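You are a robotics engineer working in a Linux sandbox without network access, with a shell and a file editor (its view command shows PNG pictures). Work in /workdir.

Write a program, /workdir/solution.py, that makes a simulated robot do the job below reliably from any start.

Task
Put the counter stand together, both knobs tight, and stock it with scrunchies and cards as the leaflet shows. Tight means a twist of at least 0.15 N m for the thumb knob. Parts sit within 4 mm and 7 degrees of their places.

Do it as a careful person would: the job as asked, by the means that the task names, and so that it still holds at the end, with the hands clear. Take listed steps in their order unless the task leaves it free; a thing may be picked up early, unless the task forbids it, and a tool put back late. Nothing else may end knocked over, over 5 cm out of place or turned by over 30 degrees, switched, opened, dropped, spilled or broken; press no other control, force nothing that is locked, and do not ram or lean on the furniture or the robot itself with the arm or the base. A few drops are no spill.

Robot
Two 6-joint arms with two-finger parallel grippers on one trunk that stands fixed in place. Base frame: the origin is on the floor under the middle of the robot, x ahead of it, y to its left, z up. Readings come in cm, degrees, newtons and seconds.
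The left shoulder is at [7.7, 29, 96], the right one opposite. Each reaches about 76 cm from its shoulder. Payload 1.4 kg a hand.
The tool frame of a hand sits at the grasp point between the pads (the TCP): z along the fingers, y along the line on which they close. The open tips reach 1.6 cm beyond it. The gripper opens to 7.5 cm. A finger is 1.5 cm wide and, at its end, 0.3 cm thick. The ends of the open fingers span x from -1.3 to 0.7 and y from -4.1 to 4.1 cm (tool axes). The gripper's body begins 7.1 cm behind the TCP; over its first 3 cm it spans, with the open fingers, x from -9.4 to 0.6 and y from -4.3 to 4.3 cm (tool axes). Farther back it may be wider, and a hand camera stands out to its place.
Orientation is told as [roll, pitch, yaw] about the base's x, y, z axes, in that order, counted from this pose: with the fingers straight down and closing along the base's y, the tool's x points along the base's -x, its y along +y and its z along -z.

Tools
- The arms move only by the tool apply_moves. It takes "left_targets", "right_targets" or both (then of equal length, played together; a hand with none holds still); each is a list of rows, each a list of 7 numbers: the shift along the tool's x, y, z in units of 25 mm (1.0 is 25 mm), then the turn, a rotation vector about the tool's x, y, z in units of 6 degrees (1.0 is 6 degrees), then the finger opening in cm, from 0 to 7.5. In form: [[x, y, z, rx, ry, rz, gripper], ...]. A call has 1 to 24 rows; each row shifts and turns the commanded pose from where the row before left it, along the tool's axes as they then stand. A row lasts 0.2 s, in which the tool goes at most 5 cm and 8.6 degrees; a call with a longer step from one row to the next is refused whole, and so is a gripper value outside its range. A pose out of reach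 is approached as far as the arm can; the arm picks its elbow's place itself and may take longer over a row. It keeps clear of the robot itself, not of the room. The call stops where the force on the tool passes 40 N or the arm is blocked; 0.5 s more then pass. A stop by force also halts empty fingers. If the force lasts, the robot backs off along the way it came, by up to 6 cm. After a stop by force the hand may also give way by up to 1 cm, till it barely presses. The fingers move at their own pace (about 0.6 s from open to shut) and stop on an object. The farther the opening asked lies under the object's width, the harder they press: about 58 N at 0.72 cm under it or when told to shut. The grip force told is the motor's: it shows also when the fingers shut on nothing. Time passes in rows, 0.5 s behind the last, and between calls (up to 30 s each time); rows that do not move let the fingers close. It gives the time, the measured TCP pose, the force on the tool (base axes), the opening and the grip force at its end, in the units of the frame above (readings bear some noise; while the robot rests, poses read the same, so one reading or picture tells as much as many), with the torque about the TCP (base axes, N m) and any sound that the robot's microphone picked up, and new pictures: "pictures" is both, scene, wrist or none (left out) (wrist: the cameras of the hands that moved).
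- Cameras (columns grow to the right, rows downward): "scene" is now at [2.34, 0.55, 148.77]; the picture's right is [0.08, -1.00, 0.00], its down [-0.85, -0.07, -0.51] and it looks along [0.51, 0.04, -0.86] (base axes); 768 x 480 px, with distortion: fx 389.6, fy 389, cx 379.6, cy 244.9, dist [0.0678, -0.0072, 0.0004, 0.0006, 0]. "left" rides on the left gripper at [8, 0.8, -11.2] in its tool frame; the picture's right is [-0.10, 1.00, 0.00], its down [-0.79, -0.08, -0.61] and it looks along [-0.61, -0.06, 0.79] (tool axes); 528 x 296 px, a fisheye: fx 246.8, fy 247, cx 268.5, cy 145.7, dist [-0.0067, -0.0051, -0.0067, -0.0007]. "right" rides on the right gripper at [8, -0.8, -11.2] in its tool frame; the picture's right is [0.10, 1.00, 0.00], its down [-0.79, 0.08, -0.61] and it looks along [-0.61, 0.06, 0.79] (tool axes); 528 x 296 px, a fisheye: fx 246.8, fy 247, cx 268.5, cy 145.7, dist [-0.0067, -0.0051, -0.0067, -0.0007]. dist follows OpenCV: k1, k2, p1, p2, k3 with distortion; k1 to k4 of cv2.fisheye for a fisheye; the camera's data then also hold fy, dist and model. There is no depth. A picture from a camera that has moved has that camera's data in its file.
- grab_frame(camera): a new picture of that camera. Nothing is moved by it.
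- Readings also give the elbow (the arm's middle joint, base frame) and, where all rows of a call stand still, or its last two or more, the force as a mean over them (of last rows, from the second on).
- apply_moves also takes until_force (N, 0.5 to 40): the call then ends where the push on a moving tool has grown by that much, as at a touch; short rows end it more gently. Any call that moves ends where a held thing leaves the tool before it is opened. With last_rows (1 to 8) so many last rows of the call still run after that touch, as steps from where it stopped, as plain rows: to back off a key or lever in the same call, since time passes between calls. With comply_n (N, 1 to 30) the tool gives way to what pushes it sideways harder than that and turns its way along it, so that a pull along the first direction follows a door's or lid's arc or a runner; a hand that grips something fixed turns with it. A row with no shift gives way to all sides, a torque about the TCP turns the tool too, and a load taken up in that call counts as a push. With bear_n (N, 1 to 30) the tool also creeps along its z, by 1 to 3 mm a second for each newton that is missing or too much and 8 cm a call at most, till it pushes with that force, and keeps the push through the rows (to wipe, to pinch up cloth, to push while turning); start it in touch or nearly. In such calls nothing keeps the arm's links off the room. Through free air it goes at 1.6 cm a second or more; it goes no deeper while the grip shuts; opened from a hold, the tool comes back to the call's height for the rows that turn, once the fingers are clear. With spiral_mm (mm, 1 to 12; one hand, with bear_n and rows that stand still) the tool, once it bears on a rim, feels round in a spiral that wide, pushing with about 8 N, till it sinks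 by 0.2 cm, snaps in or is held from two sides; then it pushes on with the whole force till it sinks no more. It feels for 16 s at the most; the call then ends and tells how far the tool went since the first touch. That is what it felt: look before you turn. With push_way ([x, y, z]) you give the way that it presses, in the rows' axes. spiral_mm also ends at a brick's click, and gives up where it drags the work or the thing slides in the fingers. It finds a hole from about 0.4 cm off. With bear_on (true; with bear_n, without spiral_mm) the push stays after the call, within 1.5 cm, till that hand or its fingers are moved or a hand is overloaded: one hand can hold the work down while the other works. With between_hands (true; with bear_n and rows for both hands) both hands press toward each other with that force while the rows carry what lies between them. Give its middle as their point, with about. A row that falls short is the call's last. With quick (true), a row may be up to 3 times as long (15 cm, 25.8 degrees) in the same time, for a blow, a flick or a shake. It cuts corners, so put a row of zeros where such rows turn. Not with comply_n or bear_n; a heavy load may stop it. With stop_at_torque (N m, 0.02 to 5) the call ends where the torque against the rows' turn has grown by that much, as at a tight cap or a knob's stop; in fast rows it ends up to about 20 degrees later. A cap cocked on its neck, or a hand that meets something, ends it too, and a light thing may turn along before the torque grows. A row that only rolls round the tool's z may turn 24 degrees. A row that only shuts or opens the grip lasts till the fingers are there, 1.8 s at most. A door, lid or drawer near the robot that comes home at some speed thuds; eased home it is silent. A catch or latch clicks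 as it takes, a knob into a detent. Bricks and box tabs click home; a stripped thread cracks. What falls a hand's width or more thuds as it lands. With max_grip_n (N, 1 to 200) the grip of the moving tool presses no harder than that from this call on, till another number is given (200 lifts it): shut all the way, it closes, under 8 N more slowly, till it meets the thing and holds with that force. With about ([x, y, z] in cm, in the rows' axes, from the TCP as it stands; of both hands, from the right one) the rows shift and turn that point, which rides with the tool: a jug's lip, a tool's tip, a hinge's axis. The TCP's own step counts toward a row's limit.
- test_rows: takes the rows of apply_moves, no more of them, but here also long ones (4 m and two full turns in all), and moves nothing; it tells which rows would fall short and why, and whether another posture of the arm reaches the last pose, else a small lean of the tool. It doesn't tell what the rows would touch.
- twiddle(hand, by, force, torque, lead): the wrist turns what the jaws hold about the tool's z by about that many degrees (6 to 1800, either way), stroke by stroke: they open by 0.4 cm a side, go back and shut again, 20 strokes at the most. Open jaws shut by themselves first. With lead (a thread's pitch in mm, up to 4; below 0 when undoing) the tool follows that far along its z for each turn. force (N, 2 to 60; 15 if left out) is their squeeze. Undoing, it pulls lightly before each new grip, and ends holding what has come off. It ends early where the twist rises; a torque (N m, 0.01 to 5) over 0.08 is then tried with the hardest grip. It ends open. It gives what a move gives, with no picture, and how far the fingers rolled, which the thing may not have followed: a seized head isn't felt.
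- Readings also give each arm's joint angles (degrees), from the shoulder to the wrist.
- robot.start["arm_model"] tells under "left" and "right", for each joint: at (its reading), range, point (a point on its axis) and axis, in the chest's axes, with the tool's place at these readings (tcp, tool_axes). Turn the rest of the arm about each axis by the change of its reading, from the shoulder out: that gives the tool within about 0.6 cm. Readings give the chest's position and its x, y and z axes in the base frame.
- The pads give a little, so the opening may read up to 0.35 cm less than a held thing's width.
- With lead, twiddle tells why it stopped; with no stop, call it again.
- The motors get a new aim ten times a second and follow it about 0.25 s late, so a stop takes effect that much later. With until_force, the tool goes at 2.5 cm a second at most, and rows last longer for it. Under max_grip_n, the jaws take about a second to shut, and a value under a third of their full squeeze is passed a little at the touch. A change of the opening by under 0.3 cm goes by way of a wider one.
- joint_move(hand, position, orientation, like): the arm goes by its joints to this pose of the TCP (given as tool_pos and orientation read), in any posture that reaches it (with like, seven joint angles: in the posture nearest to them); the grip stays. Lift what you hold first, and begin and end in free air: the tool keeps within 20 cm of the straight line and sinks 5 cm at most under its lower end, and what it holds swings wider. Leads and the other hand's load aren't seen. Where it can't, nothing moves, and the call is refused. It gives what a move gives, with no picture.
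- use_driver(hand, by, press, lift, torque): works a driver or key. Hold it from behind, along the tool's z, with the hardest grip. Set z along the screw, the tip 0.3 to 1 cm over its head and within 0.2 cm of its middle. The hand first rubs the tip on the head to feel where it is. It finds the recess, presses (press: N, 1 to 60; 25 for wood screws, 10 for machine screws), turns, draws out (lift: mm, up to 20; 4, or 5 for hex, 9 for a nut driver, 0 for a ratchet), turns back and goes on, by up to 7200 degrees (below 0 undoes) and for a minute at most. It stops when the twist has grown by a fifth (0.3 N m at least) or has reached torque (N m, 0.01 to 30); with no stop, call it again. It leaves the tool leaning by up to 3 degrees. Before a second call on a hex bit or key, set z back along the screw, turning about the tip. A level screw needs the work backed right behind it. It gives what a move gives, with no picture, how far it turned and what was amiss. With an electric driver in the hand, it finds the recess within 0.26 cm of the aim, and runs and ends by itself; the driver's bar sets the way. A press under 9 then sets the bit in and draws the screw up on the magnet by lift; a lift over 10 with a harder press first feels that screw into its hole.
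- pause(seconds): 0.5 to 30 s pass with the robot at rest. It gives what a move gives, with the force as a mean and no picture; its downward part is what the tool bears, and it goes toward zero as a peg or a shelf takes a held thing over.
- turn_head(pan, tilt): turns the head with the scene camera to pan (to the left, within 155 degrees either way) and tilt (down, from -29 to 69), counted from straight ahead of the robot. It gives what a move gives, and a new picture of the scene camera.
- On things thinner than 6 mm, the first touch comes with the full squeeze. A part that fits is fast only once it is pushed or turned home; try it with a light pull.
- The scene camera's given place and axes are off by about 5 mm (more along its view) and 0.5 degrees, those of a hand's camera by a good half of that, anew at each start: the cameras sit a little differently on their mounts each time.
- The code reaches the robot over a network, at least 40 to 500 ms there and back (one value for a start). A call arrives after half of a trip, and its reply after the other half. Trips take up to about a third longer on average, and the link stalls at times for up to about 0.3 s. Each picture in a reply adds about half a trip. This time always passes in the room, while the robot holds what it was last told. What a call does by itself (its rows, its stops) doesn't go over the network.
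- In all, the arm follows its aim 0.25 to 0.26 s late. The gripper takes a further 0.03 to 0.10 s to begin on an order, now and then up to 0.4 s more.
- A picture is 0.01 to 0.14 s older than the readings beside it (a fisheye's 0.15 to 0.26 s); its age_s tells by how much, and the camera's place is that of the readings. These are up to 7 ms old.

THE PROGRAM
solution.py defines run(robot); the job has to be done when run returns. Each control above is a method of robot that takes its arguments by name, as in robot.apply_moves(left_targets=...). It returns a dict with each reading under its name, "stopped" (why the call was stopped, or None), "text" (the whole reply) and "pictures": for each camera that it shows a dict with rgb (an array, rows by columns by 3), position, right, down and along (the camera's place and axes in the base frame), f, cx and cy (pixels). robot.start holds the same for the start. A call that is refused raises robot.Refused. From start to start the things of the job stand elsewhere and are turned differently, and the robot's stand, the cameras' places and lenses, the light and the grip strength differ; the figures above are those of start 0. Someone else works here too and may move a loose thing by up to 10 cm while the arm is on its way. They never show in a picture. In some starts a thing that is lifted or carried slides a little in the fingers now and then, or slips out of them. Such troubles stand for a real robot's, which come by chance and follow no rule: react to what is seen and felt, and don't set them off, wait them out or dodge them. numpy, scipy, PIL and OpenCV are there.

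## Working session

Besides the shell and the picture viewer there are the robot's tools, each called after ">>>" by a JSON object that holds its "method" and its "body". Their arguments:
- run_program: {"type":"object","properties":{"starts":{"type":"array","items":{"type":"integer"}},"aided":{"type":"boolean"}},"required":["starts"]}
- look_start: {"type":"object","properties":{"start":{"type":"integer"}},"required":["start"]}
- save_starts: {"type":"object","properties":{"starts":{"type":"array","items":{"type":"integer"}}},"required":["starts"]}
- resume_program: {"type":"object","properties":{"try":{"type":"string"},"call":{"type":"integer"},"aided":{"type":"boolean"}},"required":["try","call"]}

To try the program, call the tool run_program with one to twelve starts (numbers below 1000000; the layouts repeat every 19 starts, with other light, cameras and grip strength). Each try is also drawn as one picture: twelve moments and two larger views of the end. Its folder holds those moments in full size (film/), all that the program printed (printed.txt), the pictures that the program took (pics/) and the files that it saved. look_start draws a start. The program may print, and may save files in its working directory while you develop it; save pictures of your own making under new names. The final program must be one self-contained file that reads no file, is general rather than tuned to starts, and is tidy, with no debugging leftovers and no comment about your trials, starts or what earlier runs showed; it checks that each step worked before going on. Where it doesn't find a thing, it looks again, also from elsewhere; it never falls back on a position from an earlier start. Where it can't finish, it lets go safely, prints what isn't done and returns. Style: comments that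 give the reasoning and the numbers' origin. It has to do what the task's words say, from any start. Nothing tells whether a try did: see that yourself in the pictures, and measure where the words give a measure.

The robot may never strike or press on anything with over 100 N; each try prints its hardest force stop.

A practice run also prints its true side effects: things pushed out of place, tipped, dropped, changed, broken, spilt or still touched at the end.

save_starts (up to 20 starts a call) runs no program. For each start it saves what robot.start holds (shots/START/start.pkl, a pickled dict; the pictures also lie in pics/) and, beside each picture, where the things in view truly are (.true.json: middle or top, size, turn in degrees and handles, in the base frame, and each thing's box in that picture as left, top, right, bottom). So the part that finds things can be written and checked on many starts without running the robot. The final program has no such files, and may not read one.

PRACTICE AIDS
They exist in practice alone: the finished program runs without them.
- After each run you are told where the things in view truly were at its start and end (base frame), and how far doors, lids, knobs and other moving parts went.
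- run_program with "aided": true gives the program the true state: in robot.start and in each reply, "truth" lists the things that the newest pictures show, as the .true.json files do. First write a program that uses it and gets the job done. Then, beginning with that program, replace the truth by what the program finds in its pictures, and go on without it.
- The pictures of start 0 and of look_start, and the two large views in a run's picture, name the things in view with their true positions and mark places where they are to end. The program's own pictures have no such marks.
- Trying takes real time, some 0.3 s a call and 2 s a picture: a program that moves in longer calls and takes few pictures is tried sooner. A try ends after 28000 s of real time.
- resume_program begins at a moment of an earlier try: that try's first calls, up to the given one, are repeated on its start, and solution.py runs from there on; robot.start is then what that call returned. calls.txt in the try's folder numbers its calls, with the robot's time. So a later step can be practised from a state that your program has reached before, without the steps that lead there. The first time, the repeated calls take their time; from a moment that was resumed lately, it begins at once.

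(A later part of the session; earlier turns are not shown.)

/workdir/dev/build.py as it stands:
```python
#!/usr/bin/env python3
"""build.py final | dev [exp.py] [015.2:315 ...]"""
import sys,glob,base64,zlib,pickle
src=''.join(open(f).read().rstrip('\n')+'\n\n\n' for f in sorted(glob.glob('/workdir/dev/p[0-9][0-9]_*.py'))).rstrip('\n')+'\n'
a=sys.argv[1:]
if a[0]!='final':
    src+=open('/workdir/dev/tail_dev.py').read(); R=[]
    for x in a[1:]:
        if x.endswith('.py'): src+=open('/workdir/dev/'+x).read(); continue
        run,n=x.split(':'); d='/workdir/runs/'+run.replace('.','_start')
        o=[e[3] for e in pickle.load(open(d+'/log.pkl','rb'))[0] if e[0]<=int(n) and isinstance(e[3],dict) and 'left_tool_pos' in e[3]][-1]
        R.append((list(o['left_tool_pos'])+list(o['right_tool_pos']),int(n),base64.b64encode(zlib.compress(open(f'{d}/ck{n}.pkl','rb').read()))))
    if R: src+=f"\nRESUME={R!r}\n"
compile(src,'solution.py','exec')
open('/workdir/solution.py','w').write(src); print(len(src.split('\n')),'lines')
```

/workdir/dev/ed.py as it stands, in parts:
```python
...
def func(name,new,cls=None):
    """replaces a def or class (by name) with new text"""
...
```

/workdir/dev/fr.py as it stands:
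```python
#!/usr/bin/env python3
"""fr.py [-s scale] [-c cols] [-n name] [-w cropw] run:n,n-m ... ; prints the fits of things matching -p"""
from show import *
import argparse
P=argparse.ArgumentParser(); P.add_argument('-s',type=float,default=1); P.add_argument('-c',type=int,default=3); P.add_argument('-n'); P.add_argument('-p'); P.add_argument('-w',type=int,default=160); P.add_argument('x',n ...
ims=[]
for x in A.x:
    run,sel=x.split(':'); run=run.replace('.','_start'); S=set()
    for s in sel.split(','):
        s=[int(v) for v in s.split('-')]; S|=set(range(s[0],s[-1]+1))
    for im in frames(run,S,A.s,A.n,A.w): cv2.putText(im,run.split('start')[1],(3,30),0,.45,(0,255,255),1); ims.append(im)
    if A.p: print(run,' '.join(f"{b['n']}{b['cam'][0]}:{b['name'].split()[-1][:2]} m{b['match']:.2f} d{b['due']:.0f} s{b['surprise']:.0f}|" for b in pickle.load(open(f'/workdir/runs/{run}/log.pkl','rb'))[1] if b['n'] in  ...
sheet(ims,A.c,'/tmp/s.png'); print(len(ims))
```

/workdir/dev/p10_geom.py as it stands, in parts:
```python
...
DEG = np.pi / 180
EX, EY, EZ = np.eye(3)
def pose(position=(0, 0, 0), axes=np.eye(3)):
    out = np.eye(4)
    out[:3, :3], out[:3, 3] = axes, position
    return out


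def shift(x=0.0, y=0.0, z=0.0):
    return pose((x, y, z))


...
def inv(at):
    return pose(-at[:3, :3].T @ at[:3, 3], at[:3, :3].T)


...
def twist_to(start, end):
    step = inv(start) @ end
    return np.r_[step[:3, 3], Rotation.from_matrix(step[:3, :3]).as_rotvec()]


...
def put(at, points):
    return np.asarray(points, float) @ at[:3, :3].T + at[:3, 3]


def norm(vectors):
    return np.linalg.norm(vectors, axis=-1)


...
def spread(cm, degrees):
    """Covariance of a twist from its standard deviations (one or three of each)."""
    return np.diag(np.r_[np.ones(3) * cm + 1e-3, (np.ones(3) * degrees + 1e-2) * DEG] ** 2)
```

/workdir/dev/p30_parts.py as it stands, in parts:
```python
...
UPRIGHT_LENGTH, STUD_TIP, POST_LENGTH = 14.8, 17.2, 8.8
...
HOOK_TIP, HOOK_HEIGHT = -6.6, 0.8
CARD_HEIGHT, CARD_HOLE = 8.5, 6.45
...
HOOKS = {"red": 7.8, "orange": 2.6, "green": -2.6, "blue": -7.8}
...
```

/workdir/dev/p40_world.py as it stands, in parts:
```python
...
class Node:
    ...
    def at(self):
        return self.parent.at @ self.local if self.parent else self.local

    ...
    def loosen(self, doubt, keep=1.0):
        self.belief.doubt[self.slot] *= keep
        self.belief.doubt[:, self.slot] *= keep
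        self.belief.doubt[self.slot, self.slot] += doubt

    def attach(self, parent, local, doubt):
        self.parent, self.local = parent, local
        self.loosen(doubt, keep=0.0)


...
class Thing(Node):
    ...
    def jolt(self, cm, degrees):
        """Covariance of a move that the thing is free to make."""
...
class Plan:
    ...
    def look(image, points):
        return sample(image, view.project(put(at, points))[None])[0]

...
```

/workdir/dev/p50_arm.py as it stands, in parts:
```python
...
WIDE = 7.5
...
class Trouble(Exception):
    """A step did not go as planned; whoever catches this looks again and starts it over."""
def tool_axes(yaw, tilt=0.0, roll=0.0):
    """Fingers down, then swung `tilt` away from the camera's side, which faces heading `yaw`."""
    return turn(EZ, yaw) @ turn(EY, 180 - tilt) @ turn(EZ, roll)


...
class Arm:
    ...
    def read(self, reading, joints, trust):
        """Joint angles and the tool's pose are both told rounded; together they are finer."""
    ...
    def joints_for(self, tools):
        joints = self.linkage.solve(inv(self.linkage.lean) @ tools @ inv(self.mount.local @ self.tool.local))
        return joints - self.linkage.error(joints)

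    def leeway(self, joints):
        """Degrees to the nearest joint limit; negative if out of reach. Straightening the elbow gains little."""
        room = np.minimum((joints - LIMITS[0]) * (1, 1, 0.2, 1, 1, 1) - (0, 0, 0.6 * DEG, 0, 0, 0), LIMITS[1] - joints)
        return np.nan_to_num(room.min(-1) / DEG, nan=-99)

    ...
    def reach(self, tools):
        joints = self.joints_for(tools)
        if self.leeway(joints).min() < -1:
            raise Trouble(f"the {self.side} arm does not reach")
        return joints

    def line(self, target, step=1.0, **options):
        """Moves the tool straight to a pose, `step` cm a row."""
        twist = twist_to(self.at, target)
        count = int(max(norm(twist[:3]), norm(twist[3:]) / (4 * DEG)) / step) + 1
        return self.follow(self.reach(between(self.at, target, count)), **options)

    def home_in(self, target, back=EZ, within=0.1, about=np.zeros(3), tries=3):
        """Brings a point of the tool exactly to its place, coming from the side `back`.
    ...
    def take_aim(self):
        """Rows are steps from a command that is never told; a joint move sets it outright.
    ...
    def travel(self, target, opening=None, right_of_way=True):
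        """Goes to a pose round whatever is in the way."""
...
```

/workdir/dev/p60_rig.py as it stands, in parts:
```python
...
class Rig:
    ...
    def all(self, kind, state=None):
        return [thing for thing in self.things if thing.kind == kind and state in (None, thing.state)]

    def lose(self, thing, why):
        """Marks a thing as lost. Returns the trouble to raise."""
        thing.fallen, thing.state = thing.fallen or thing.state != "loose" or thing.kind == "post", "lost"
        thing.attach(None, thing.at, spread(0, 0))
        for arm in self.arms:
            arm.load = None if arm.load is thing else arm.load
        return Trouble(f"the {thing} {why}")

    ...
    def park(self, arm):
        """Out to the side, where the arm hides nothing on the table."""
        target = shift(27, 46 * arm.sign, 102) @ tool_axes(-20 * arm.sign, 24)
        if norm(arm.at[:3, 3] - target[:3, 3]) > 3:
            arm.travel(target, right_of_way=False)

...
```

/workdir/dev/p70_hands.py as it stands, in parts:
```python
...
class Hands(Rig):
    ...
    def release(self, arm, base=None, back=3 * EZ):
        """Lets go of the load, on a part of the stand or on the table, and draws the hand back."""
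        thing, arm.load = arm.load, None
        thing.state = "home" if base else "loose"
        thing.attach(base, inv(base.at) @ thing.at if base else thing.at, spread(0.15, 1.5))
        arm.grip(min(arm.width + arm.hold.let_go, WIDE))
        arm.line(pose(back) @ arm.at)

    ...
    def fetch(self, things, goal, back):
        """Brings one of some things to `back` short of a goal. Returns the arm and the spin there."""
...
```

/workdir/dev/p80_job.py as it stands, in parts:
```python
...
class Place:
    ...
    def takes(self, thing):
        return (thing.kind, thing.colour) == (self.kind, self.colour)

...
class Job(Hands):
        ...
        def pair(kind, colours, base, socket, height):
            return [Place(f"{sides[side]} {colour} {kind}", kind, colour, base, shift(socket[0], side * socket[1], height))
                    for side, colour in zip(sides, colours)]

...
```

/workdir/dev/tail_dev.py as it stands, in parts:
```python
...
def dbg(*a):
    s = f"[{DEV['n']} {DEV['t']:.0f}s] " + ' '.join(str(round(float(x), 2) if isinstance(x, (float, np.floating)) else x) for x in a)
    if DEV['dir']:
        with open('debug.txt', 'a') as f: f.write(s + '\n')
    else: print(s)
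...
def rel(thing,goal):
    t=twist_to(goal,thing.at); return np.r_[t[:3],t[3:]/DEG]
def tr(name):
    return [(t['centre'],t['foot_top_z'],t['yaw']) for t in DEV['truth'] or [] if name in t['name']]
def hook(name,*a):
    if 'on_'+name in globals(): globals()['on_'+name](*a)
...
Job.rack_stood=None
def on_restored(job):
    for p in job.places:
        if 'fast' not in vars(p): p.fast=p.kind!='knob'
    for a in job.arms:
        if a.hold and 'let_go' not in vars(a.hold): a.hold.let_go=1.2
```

View /tmp/s.png

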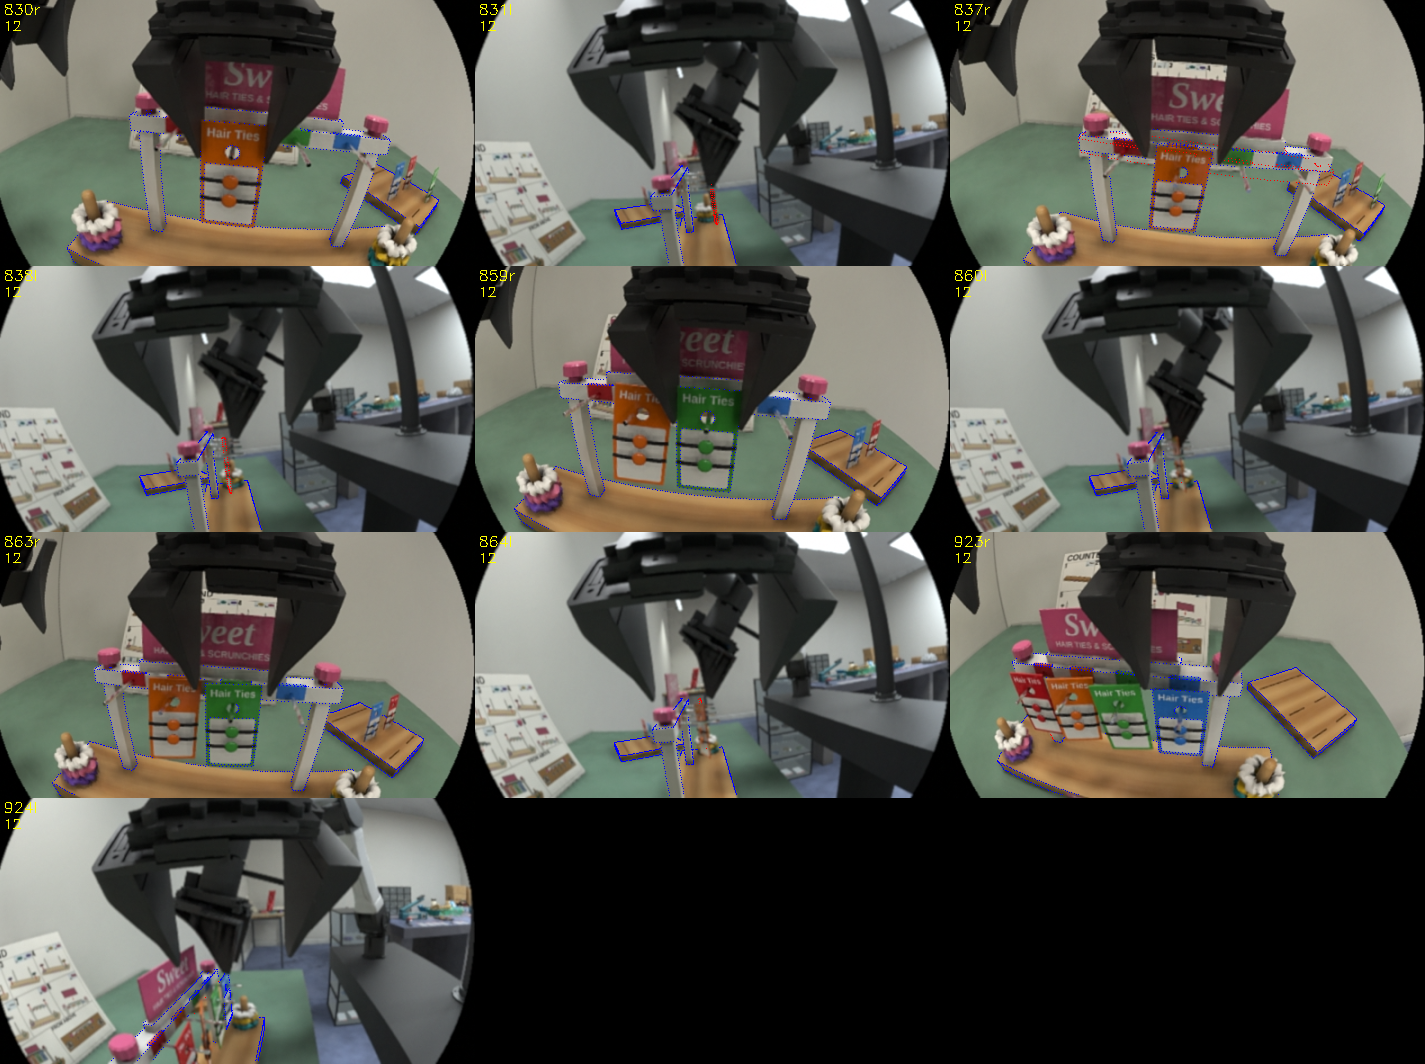

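```bash
cd /workdir/dev; export OMP_NUM_THREADS=1; python3 fr.py -p rail,upright,plinth 034.12:821-838 | cut -c1-1500; ./E <<'E'
sub('''force=200, let_go=1.2, relay=False):''','''force=200, relay=False):''')
sub('''        self.let_go = let_go  # how far the fingers open at the end
''','')
sub('''grip.force, grip.let_go, grip.relay)
                for grip in choices]''','''grip.force, grip.relay) for grip in choices]''')
sub('''abs(tilt - 35) / 10, 20, 0.5)''','''abs(tilt - 35) / 10, 20)''')
sub('''arm.hold.width + arm.hold.let_go)''','''min(arm.hold.width + 1.2, WIDE))''')
sub('''arm.width + arm.hold.let_go''','''arm.width + 1.2''')
sub('''        small = self.all("card", "home") + sum((self.all(kind, "loose") for kind in ("upright", "scrunchie", "knob")), [])
''','''        small = sum((self.all(kind, "loose") for kind in ("upright", "scrunchie", "knob")), [])
''')
sub('''self.thing, self.fast = None, kind != "knob"''','''self.thing, self.finished = None, False''')
sub('''        return self.filled and self.fast
''','''        """A knob has to be tightened too, and a card squared."""
        return self.filled and (self.finished or self.kind not in ("knob", "card"))
''')
sub('place.fast = True','place.finished = True')
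func('bring','''
    def bring(self, place, back, short=np.eye(4)):
        """Fetches a part for a place. Returns the arm, the part, and its seat in the base's axes."""
        things = [thing for thing in self.things if place.takes(thing) and thing.state in ("loose", "held")]
        if not things:
            raise Trouble(f"no part found for the {place.name}")
        arm, spin = self.fetch(things, place.at @ short, back)
        for each in self.places:
            each.thing = None if each.thing is arm.load else each.thing
        place.thing, place.seat, place.finished, arm.way_out = arm.load, place.local @ spin, False, arm.at
        return arm, arm.load, place.seat
''')
sub('''self.thing, self.finished = None, False''','''self.thing, self.seat, self.finished = None, local, False''')
sub('''        self.load, self.hold = None, None
''','''        self.load, self.hold, self.way_out = None, None, None
''')
sub('''        arm.travel(pose(4 * back) @ thing.at @ at, opening)
''','''        arm.travel(pose(4 * back) @ thing.at @ at, opening)
        arm.way_out = 4 * back
''')
sub('''place.local @ spin, False, arm.at''','''place.local @ spin, False, back''')
sub('''        goal = self.reach(target)
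        if right_of_way''','''        goal, self.way_out = self.reach(target), None
        if right_of_way''')
sub('''    def carried(self):''','''    def back_out(self):
        """After a step that broke off: lets go of a fixed thing, and leaves the way it came in."""
        if not self.load and self.opening == 0:
            self.grip(min(self.width + 1.2, WIDE))
        way, self.way_out = self.way_out, None
        for part in () if way is None else (1, 0.6, 0.3):
            if self.leeway(self.joints_for(pose(part * way) @ self.at)) > 0:
                return self.line(pose(part * way) @ self.at, 0.5)

    def carried(self):''')
func('hang','''
    def hook_on(self, place, short):
        """Threads a card onto its hook from the front, and lets it down `short` cm before its place."""
        run, inward = place.local[0, 3] - HOOK_TIP, place.at[:3, 0]
        arm, card, seat = self.bring(place, (short - run - 2) * inward, shift(x=-short))

        def before(out, up=CARD_PLAY):
            return place.at @ shift(-out, 0, up) @ inv(card.local)

        def hole():
            """Looks where the card's hole is, from the hook's tip."""
            card.loosen(card.jolt(0.1, 3))
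            self.sway(0.1)
            self.look([arm], card)
            dbg('card', rel(card, place.at))
            return put(inv(place.at) @ card.at, CARD_HOLE * EZ) - (-run, 0, CARD_HOLE + CARD_PLAY)

        for _ in range(4):
            hole()
            arm.line(before(run + 1), 0.5)
            hole()
            arm.take_aim()
            arm.home_in(before(run + 0.3), -inward, about=put(card.local, CARD_HOLE * EZ))
            arm.line(before(short), 0.3)
            on, *off = hole()
            if on > 0.8 and norm(off) < 0.55:
                arm.line(before(short, 0.1), 0.3)
                self.release(arm, self.rail, -2.5 * inward)
                card.attach(self.rail, seat @ shift(x=-short), spread(0.2, (3, 3, 8)))
                return
            arm.line(before(run + 1.5), 0.3)
        raise Trouble(f"the {place.name} does not go onto its hook")

    def hang(self, place):
        """Hangs a card near the tip of its hook, clear of its neighbours, and pushes it on to its place.

        A card keeps any twist that it gets on a hook. The push with two fingertips squares it.
        """
        if not place.filled:
            self.hook_on(place, 1.2)
        card = place.thing
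        tips = [shift(-0.1, 0, CARD_HOLE) @ tool_axes(0, tilt) @ shift(0.7, 0, -1.55) for tilt in (38, 46, 55)]
        tips, arm = max(itertools.product(tips, self.arms[::-1]),
                        key=lambda pair: min(pair[1].leeway(pair[1].joints_for(place.at @ pair[0])), 4))
        for _ in range(3):
            if norm((arm.at - place.at @ tips)[:3, 3]) > 6:
                arm.travel(place.at @ shift(x=-4) @ tips)
            if not self.look([arm], card):
                raise self.lose(card, "is not on its hook")
            dbg('hangs', rel(card, place.at), [t for t in tr('hang') if abs(t[0][1] - card.at[1, 3]) < 2.5])
            out, *_, twisted = twist_to(place.at, card.at)
            if out > -0.3 and abs(twisted) < 3.5 * DEG:
                place.finished = True
                return
            arm.opening = 3.0
            arm.line(place.at @ shift(x=out - 1.5) @ tips, 0.5)
            arm.line(place.at @ shift(x=max(0, out + 0.15)) @ tips, 0.1)
            card.attach(self.rail, place.local @ shift(x=(inv(place.at) @ arm.at @ inv(tips))[0, 3]), spread(0.2, (3, 3, 8)))
            arm.line(place.at @ shift(x=-1) @ tips, 0.15)
            arm.opening = 6.0
            arm.line(place.at @ shift(x=-3) @ tips)
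        raise Trouble(f"the {place.name} does not hang square")
''')
sub('''shift(-4, HOOKS[colour], HOOK_HEIGHT - CARD_HOLE))''','''shift(-4, HOOKS[colour], HOOK_HEIGHT - CARD_HOLE - CARD_PLAY))''')
sub('''CARD_HEIGHT, CARD_HOLE = 8.5, 6.45''','''CARD_HEIGHT, CARD_HOLE, CARD_PLAY = 8.5, 6.45, 0.3  # the play is the hole's radius less the hook's''')
sub('''            self.rail.loosen(spread((0.15, 0.15, 0.02), 0.3))
''','''            self.sway(0.15)
''')
sub('''        self.rail.loosen(spread((0.2, 0.2, 0.02), 0.3))
''','''        self.sway(0.2)
''')
sub('''            self.rail.loosen(spread((0.1, 0.1, 0.02), 0.3))
''','''            self.sway(0.1)
''')
sub('''    def stroke(self, arm, place, grip):''','''    def sway(self, cm):
        """Allows for the rail having swayed on the uprights, which have play in their sockets."""
        self.rail.loosen(spread((cm, cm, 0.02), 0.3))
        for upright in self.all("upright"):
            upright.loosen(spread(0, cm / UPRIGHT_LENGTH / DEG))

    def stroke(self, arm, place, grip):''')
sub('''            if not arm.load and arm.opening == 0:
                arm.grip(min(arm.width + 1.2, WIDE))
            self.park(arm)
''','''            arm.back_out()
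        for arm in self.arms:
            self.park(arm)
''')
E
python3 - <<'E'
s=open('/workdir/dev/tail_dev.py').read()
s=s[:s.index('def on_restored')]+'''def on_restored(job):
    for p in job.places:
        if 'finished' not in vars(p): p.finished=vars(p).get('fast',False) and p.kind=='knob'; p.seat=p.thing.local if p.thing else p.local
    for a in job.arms:
        if 'way_out' not in vars(a): a.way_out=None
'''
open('/workdir/dev/tail_dev.py','w').write(s)
E
./build.py dev 034.12:792
```

```text
034_start12 821r:pl m0.91 d136 s1| 821r:ra m0.58 d138 s0| 821r:up m0.99 d63 s1| 821r:up m0.97 d60 s1| 822l:pl m0.91 d29 s1| 822l:ra m0.56 d38 s1| 822l:up m0.84 d28 s0| 822l:up m0.95 d40 s0| 824r:pl m0.91 d121 s0| 824r:ra m0.57 d140 s0| 824r:up m1.00 d64 s1| 824r:up m0.99 d67 s1| 825l:pl m0.94 d28 s0| 825l:ra m0.56 d39 s0| 825l:up m0.87 d27 s0| 825l:up m0.97 d41 s0| 830r:pl m0.86 d111 s0| 830r:ra m0.56 d141 s0| 830r:up m1.00 d63 s0| 830r:up m0.95 d65 s1| 831l:pl m0.95 d29 s0| 831l:ra m0.57 d38 s0| 831l:up m0.81 d28 s0| 831l:up m0.93 d41 s0| 833r:pl m0.89 d124 s0| 833r:ra m0.57 d168 s0| 833r:up m1.00 d64 s0| 833r:up m0.97 d64 s0| 834l:pl m0.93 d29 s0| 834l:ra m0.48 d38 s0| 834l:ra m0.61 d39 s3| 834l:up m0.86 d26 s0| 834l:up m0.93 d40 s0| 837r:pl m0.87 d96 s1| 837r:ra m0.33 d175 s6| 837r:ra m0.53 d196 s3| 837r:up m1.00 d56 s0| 837r:up m0.98 d57 s0| 838l:pl m0.95 d29 s0| 838l:ra m0.55 d35 s0| 838l:up m0.88 d27 s0| 838l:up m0.91 d40 s0|
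10
2297 lines
```

>>> {"method": "resume_program", "body": {"try": "034_start12", "call": 792, "aided": true}}

```text
start 12: the program ran to its end; ended at 1753 s after 131 calls; force stops 0; side effects: none; picture: runs/035_start12/film.png
truly, at the start (base frame, cm): stand plinth middle [56.7, 12.6, 75.3], turned -92.0 degrees; stand upright middle [29.4, 26.4, 74.8], turned 79.0 degrees; scrunchie post middle [47.1, 28.8, 78.4], turned -72.0 degrees; stand upright middle [37.8, 28.9, 74.8], turned 78.0 degrees; scrunchie post middle [40.2, 17.1, 78.4], turned -83.0 degrees; hook rail middle [33.6, -0.4, 75.3], turned -113.0 degrees; header card middle [65.9, -24.8, 77.6], turned -60.0 degrees; hang card middle [60.5, -32.7, 78.8], turned -60.0 degrees; hang card middle [50.6, -28.8, 78.8], turned -60.0 degrees; hang card middle [54.8, -36.0, 78.8], turned -60.0 degrees; hang card middle [56.3, -25.5, 78.8], turned -60.0 degrees; stand scrunchie middle [60.4, 62.6, 74.7], turned 63.0 degrees; stand scrunchie middle [56.2, 39.2, 74.7], turned -3.0 degrees; stand scrunchie middle [67.3, 50.6, 74.7], turned 103.0 degrees; stand scrunchie middle [42.9, 58.4, 74.7], turned 6.0 degrees; stand scrunchie middle [55.9, 52.0, 74.7], turned -137.0 degrees
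truly, at the end (base frame, cm): stand plinth middle [41.5, 3.3, 75.3], turned -90.0 degrees; stand upright middle [44.4, 14.8, 83.4], turned -3.0 degrees; scrunchie post middle [39.7, -14.3, 79.2], turned -105.0 degrees; stand upright middle [44.2, -8.2, 83.4], turned -2.0 degrees; scrunchie post middle [39.9, 20.9, 79.2], turned -90.0 degrees; hook rail middle [41.7, 3.3, 90.9], turned -90.0 degrees; header card middle [44.4, 3.3, 94.2], turned -90.0 degrees; hang card middle [40.3, 11.1, 87.9], turned -90.0 degrees; hang card middle [40.7, 5.9, 87.9], turned -90.0 degrees; hang card middle [40.5, 0.8, 87.9], turned -90.0 degrees; hang card middle [40.5, -4.6, 87.9], turned -91.0 degrees; stand scrunchie middle [40.1, 21.0, 77.3], turned 19.0 degrees; stand scrunchie middle [40.3, 20.9, 78.7], turned -34.0 degrees; stand scrunchie middle [40.0, -14.4, 80.1], turned 56.0 degrees; stand scrunchie middle [39.8, -14.3, 77.3], turned -67.0 degrees; stand scrunchie middle [39.9, -14.4, 78.7], turned 162.0 degrees
```

```bash
cd /workdir/runs; d=$(ls | tail -1); echo $d; grep -v -E "rehearsed|felt" $d/debug.txt | cut -c1-150 | head -70
```

```text
035_start12
[792 0s] CHECKPOINT orange card
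[803 1514s] slid orange card [12.32 -1.21] 25.46 [-0.09 -0.42  0.04] [-8.2  0.8  1.4]
[807 1519s] rack [-0.61 -0.29  0.03  0.05 -0.05 -1.13] [([44.6, 3.3, 94.2], [91.2, 97.2], -90.0), ([60.1, -33.0, 78.8], [74.6, 83.1], -61.0), ([50.5, 
[821 1548s] card [-4.92  0.09  0.12 -0.13 -0.44  0.48]
[823 1551s] card [-3.86  0.04  0.4   0.02  0.44  0.13]
[827 1558s] card [-1.23  0.28  0.19  0.13 -0.06  0.37]
[831 1563s] hangs [-1.12 -0.07 -0.33 -1.41 -1.22 -0.54] [([39.3, 5.9, 88.0], [83.7, 92.3], -91.0)]
[837 1578s] hangs [ 0.17 -0.11 -0.3  -1.74 -1.11 -0.12] [([40.7, 5.9, 87.9], [83.6, 92.3], -90.0)]
[837 1578s] CHECKPOINT green card
[848 1602s] card [-4.55 -0.05 -0.    0.71  0.19 -0.19]
[850 1604s] card [-3.94  0.15  0.29  0.19  0.51  0.39]
[853 1610s] card [-1.63  0.12  0.22 -0.12  0.97  0.32]
[857 1615s] hangs [-1.24 -0.01 -0.36 -0.87 -1.13 -0.09] [([39.1, 0.8, 88.0], [83.7, 92.3], -90.0)]
[863 1628s] hangs [ 0.09 -0.11 -0.36 -2.95 -1.16 -0.42] [([40.5, 0.8, 87.9], [83.6, 92.3], -90.0)]
[863 1628s] CHECKPOINT red card
[877 1664s] card [-4.86  0.3   0.36  0.56  2.85  0.12]
[879 1667s] card [-3.76  0.14  0.08 -0.11  0.62  0.1 ]
[885 1677s] card [-1.58 -0.27  0.24 -0.23  0.58  0.12]
[889 1683s] hangs [-1.22  0.08 -0.3   1.96 -0.41  4.93] [([39.2, 11.0, 87.9], [83.6, 92.3], -85.0)]
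[895 1697s] hangs [-0.2   0.2  -0.24  4.77  0.   -0.  ] [([40.3, 11.0, 87.9], [83.5, 92.3], -90.0)]
[895 1697s] CHECKPOINT blue card
[907 1723s] card [-4.5   0.07  0.03  0.14 -0.96  0.64]
[909 1726s] card [-3.58  0.02  0.32 -0.08  0.01  0.44]
[913 1733s] card [-1.47 -0.03  0.3  -0.07  1.8  -0.21]
[917 1738s] hangs [-1.14  0.18 -0.2   4.23 -0.02 -0.15] [([39.2, -4.5, 87.9], [83.5, 92.3], -91.0)]
[923 1752s] hangs [ 0.1   0.17 -0.18  4.7   0.06 -0.21] [([40.5, -4.6, 87.9], [83.5, 92.4], -91.0)]
[923 1752s] CHECKPOINT end
[923 1752s] cpu 11.82
```

```bash
cd /workdir/dev && ls -la && wc -l p*.py tail_dev.py && cat build.py && cat tail_dev.py
```

```text
total 69444
drwxr-xr-x 2 agent agent     4096 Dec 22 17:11 .
drwxr-xr-x 8 agent agent     4096 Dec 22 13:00 ..
-rwxr-xr-x 1 agent agent      117 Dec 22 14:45 E
-rw-r--r-- 1 agent agent      847 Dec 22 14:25 a_.py
-rw-r--r-- 1 agent agent     4091 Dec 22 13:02 ba.py
-rw-r--r-- 1 agent agent 34637567 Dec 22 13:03 ba1.0.pkl
-rw-r--r-- 1 agent agent 34637567 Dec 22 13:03 ba2.2.pkl
-rw-r--r-- 1 agent agent   986395 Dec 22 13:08 ba4.pkl
-rwxr-xr-x 1 agent agent      931 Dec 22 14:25 build.py
-rw-r--r-- 1 agent agent   472138 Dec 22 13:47 cal13.pkl
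-rw-r--r-- 1 agent agent     1761 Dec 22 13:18 e1.py
-rw-r--r-- 1 agent agent      953 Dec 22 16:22 e10.py
-rw-r--r-- 1 agent agent     1064 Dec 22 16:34 e11.py
-rw-r--r-- 1 agent agent      943 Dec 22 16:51 e12.py
-rw-r--r-- 1 agent agent     1753 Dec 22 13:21 e2.py
-rw-r--r-- 1 agent agent     1162 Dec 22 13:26 e3.py
-rw-r--r-- 1 agent agent     1769 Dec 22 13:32 e4.py
-rw-r--r-- 1 agent agent      985 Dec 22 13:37 e5.py
-rw-r--r-- 1 agent agent      804 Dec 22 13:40 e6.py
-rw-r--r-- 1 agent agent      934 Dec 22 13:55 e7.py
-rw-r--r-- 1 agent agent     1252 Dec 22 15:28 e8.py
-rw-r--r-- 1 agent agent     1296 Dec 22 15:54 e9.py
-rw-r--r-- 1 agent agent      992 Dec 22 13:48 ed.py
-rwxr-xr-x 1 agent agent     1053 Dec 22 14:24 fr.py
-rw-r--r-- 1 agent agent     4888 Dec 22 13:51 lab.py
-rw-r--r-- 1 agent agent    93313 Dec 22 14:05 layouts.pkl
-rw-r--r-- 1 agent agent     1375 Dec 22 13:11 old_parts.py
-rw-r--r-- 1 agent agent     1956 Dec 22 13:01 p10_geom.py
-rw-r--r-- 1 agent agent    18394 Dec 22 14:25 p20_vision.py
-rw-r--r-- 1 agent agent     3702 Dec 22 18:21 p30_parts.py
-rw-r--r-- 1 agent agent    12260 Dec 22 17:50 p40_world.py
-rw-r--r-- 1 agent agent    22953 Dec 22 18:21 p50_arm.py
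-rw-r--r-- 1 agent agent     9099 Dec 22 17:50 p60_rig.py
-rw-r--r-- 1 agent agent    13096 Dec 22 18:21 p70_hands.py
-rw-r--r-- 1 agent agent    33186 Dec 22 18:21 p80_job.py
-rw-r--r-- 1 agent agent     3182 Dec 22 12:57 probe_base.py
-rw-r--r-- 1 agent agent      873 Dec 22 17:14 s1.py
-rw-r--r-- 1 agent agent      675 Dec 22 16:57 s2.py
-rw-r--r-- 1 agent agent      960 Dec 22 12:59 sheet.py
-rwxr-xr-x 1 agent agent     2436 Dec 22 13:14 show.py
-rw-r--r-- 1 agent agent     2103 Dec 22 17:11 sim.py
-rw-r--r-- 1 agent agent     2698 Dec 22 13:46 t_cal.py
-rw-r--r-- 1 agent agent     2959 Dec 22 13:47 t_cal2.py
-rw-r--r-- 1 agent agent      283 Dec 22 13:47 t_cal3.py
-rw-r--r-- 1 agent agent      852 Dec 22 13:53 t_survey.py
-rw-r--r-- 1 agent agent     4854 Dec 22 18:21 tail_dev.py
    81 p10_geom.py
   351 p20_vision.py
    81 p30_parts.py
   249 p40_world.py
   414 p50_arm.py
   177 p60_rig.py
   217 p70_hands.py
   625 p80_job.py
    65 probe_base.py
    95 tail_dev.py
  2355 total
#!/usr/bin/env python3
"""build.py final | dev [exp.py] [015.2:315 ...]"""
import sys,glob,base64,zlib,pickle
src=''.join(open(f).read().rstrip('\n')+'\n\n\n' for f in sorted(glob.glob('/workdir/dev/p[0-9][0-9]_*.py'))).rstrip('\n')+'\n'
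a=sys.argv[1:]
if a[0]!='final':
    src+=open('/workdir/dev/tail_dev.py').read(); R=[]
    for x in a[1:]:
        if x.endswith('.py'): src+=open('/workdir/dev/'+x).read(); continue
        run,n=x.split(':'); d='/workdir/runs/'+run.replace('.','_start')
        o=[e[3] for e in pickle.load(open(d+'/log.pkl','rb'))[0] if e[0]<=int(n) and isinstance(e[3],dict) and 'left_tool_pos' in e[3]][-1]
        R.append((list(o['left_tool_pos'])+list(o['right_tool_pos']),int(n),base64.b64encode(zlib.compress(open(f'{d}/ck{n}.pkl','rb').read()))))
    if R: src+=f"\nRESUME={R!r}\n"
compile(src,'solution.py','exec')
open('/workdir/solution.py','w').write(src); print(len(src.split('\n')),'lines')

# ================= DEV HARNESS (not part of the final file)
import pickle, io, time, traceback, os, sys
np.set_printoptions(precision=2, suppress=True, linewidth=200)
DEV = dict(log=[], obs=[], n=0, t=0.0, out=[], truth={}, dir='.')
def _slim(o):
    o = dict(o)
    if 'pictures' in o: o['pictures'] = {c: {k: v for k, v in p.items() if k != 'rgb'} for c, p in o['pictures'].items()}
    return o
def dbg(*a):
    s = f"[{DEV['n']} {DEV['t']:.0f}s] " + ' '.join(str(round(float(x), 2) if isinstance(x, (float, np.floating)) else x) for x in a)
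    if DEV['dir']:
        with open('debug.txt', 'a') as f: f.write(s + '\n')
    else: print(s)
class Rec:
    def __init__(s, robot):
        s.r = robot; s.Refused = robot.Refused; s.start = robot.start; DEV['log'].append((DEV['n'], 'start', {}, _slim(robot.start)))
        DEV['truth'] = robot.start.get('truth')
    def __getattr__(s, n):
        def f(**k):
            try: o = getattr(s.r, n)(**k)
            except s.Refused as e:
                DEV['log'].append((DEV['n'], n, k, str(e))); dbg('REFUSED', n, str(e)[:300]); raise
            DEV['n'] += 1; DEV['t'] = o.get('t', DEV['t'])
            DEV['log'].append((DEV['n'], n, k, _slim(o)))
            if 'truth' in o: DEV['truth'] = o['truth']
            extra = [l for l in o['text'].split('\n') if not l.startswith(('t:', 'left_', 'right_', 'chest', 'head pan', 'left joints', 'right joints')) and l.strip()]
            if extra and n not in ('grab_frame', 'turn_head'): dbg('  >', n, ' | '.join(extra)[:600])
            return o
        return f
class _P(pickle.Pickler):
    def persistent_id(s, o):
        if isinstance(o, Rec): return 'robot'
        if isinstance(o, type) and o.__module__ == Rig.__module__ and globals().get(o.__name__) is o: return o.__name__
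def checkpoint(rig, label=''):
    if DEV['dir']:
        with open(f"ck{DEV['n']}.pkl", 'wb') as f: _P(f).dump(rig)
    dbg('CHECKPOINT', label)
def restore(fn, robot):
    class U(pickle.Unpickler):
        def persistent_load(s, i): return robot if i == 'robot' else globals()[i]
    return U(open(fn, 'rb') if isinstance(fn, str) else io.BytesIO(fn)).load()
_obs = Filter.observe
def _observe(self, view, node, shape, cover, *a, **k):
    g = inv(view.camera.at) @ node.at
    fit = _obs(self, view, node, shape, cover, *a, **k)
    px = lambda at: Outline(view, shape, at, fit.cover).pixels.astype(np.float32)
    DEV['obs'].append(dict(n=view.n, cam=view.cam, name=str(node) if isinstance(node, Thing) else 'fingers', guess=px(view.at @ g),
                           fit=px(view.at @ g @ inv(fit.guess) @ fit.at), match=fit.match, due=fit.due, surprise=fit.surprise, good=fit.good,
                           at=node.at, view=view.at, away=twist_to(fit.guess, fit.at)))
    return fit
Filter.observe = _observe
_vi = View.__init__
def _vinit(self, picture):
    _vi(self, picture); self.n = DEV['n']
    self.cam = ([c for c, p in DEV['log'][-1][3].get('pictures', {}).items() if list(p['position']) == list(picture['position'])] + ['?'])[0] if DEV['log'] else '?'
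View.__init__ = _vinit
_run = globals().get('run')
def run(robot):
    t0 = time.process_time()
    if 'RESUME' in globals():
        here = list(robot.start.get('left_tool_pos', [0] * 3)) + list(robot.start.get('right_tool_pos', [0] * 3))
        _, DEV['n'], blob = min(RESUME, key=lambda e: norm(np.subtract(e[0], here)))
    r = Rec(robot)
    try:
        if 'RESUME' in globals():
            import base64, zlib
            job = restore(zlib.decompress(base64.b64decode(blob)), r)
            for t in job.things:
                new = Thing(Filter(), t.kind, t.colour)
                for k, v in vars(new).items():
                    if k in ('shape', 'skin', 'rests', 'middle') or k not in vars(t): setattr(t, k, v)
            hook('restored', job)
            if 'experiment' in globals(): experiment(job)
            else: job.work(); checkpoint(job, 'end')
        elif 'experiment' in globals(): experiment((globals().get('Job') or Rig)(r))
        else: _run(r)
    except Exception:
        dbg(traceback.format_exc()); print(traceback.format_exc()[-500:])
    finally:
        dbg('cpu', time.process_time() - t0)
        if DEV['dir']: pickle.dump((DEV['log'], DEV['obs']), open('log.pkl', 'wb'))
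def rel(thing,goal):
    t=twist_to(goal,thing.at); return np.r_[t[:3],t[3:]/DEG]
def tr(name):
    return [(t['centre'],t['foot_top_z'],t['yaw']) for t in DEV['truth'] or [] if name in t['name']]
def hook(name,*a):
    if 'on_'+name in globals(): globals()['on_'+name](*a)
Arm.stale=np.inf
Job.rack_stood=None
def on_restored(job):
    for p in job.places:
        if 'finished' not in vars(p): p.finished=vars(p).get('fast',False) and p.kind=='knob'; p.seat=p.thing.local if p.thing else p.local
    for a in job.arms:
        if 'way_out' not in vars(a): a.way_out=None
```

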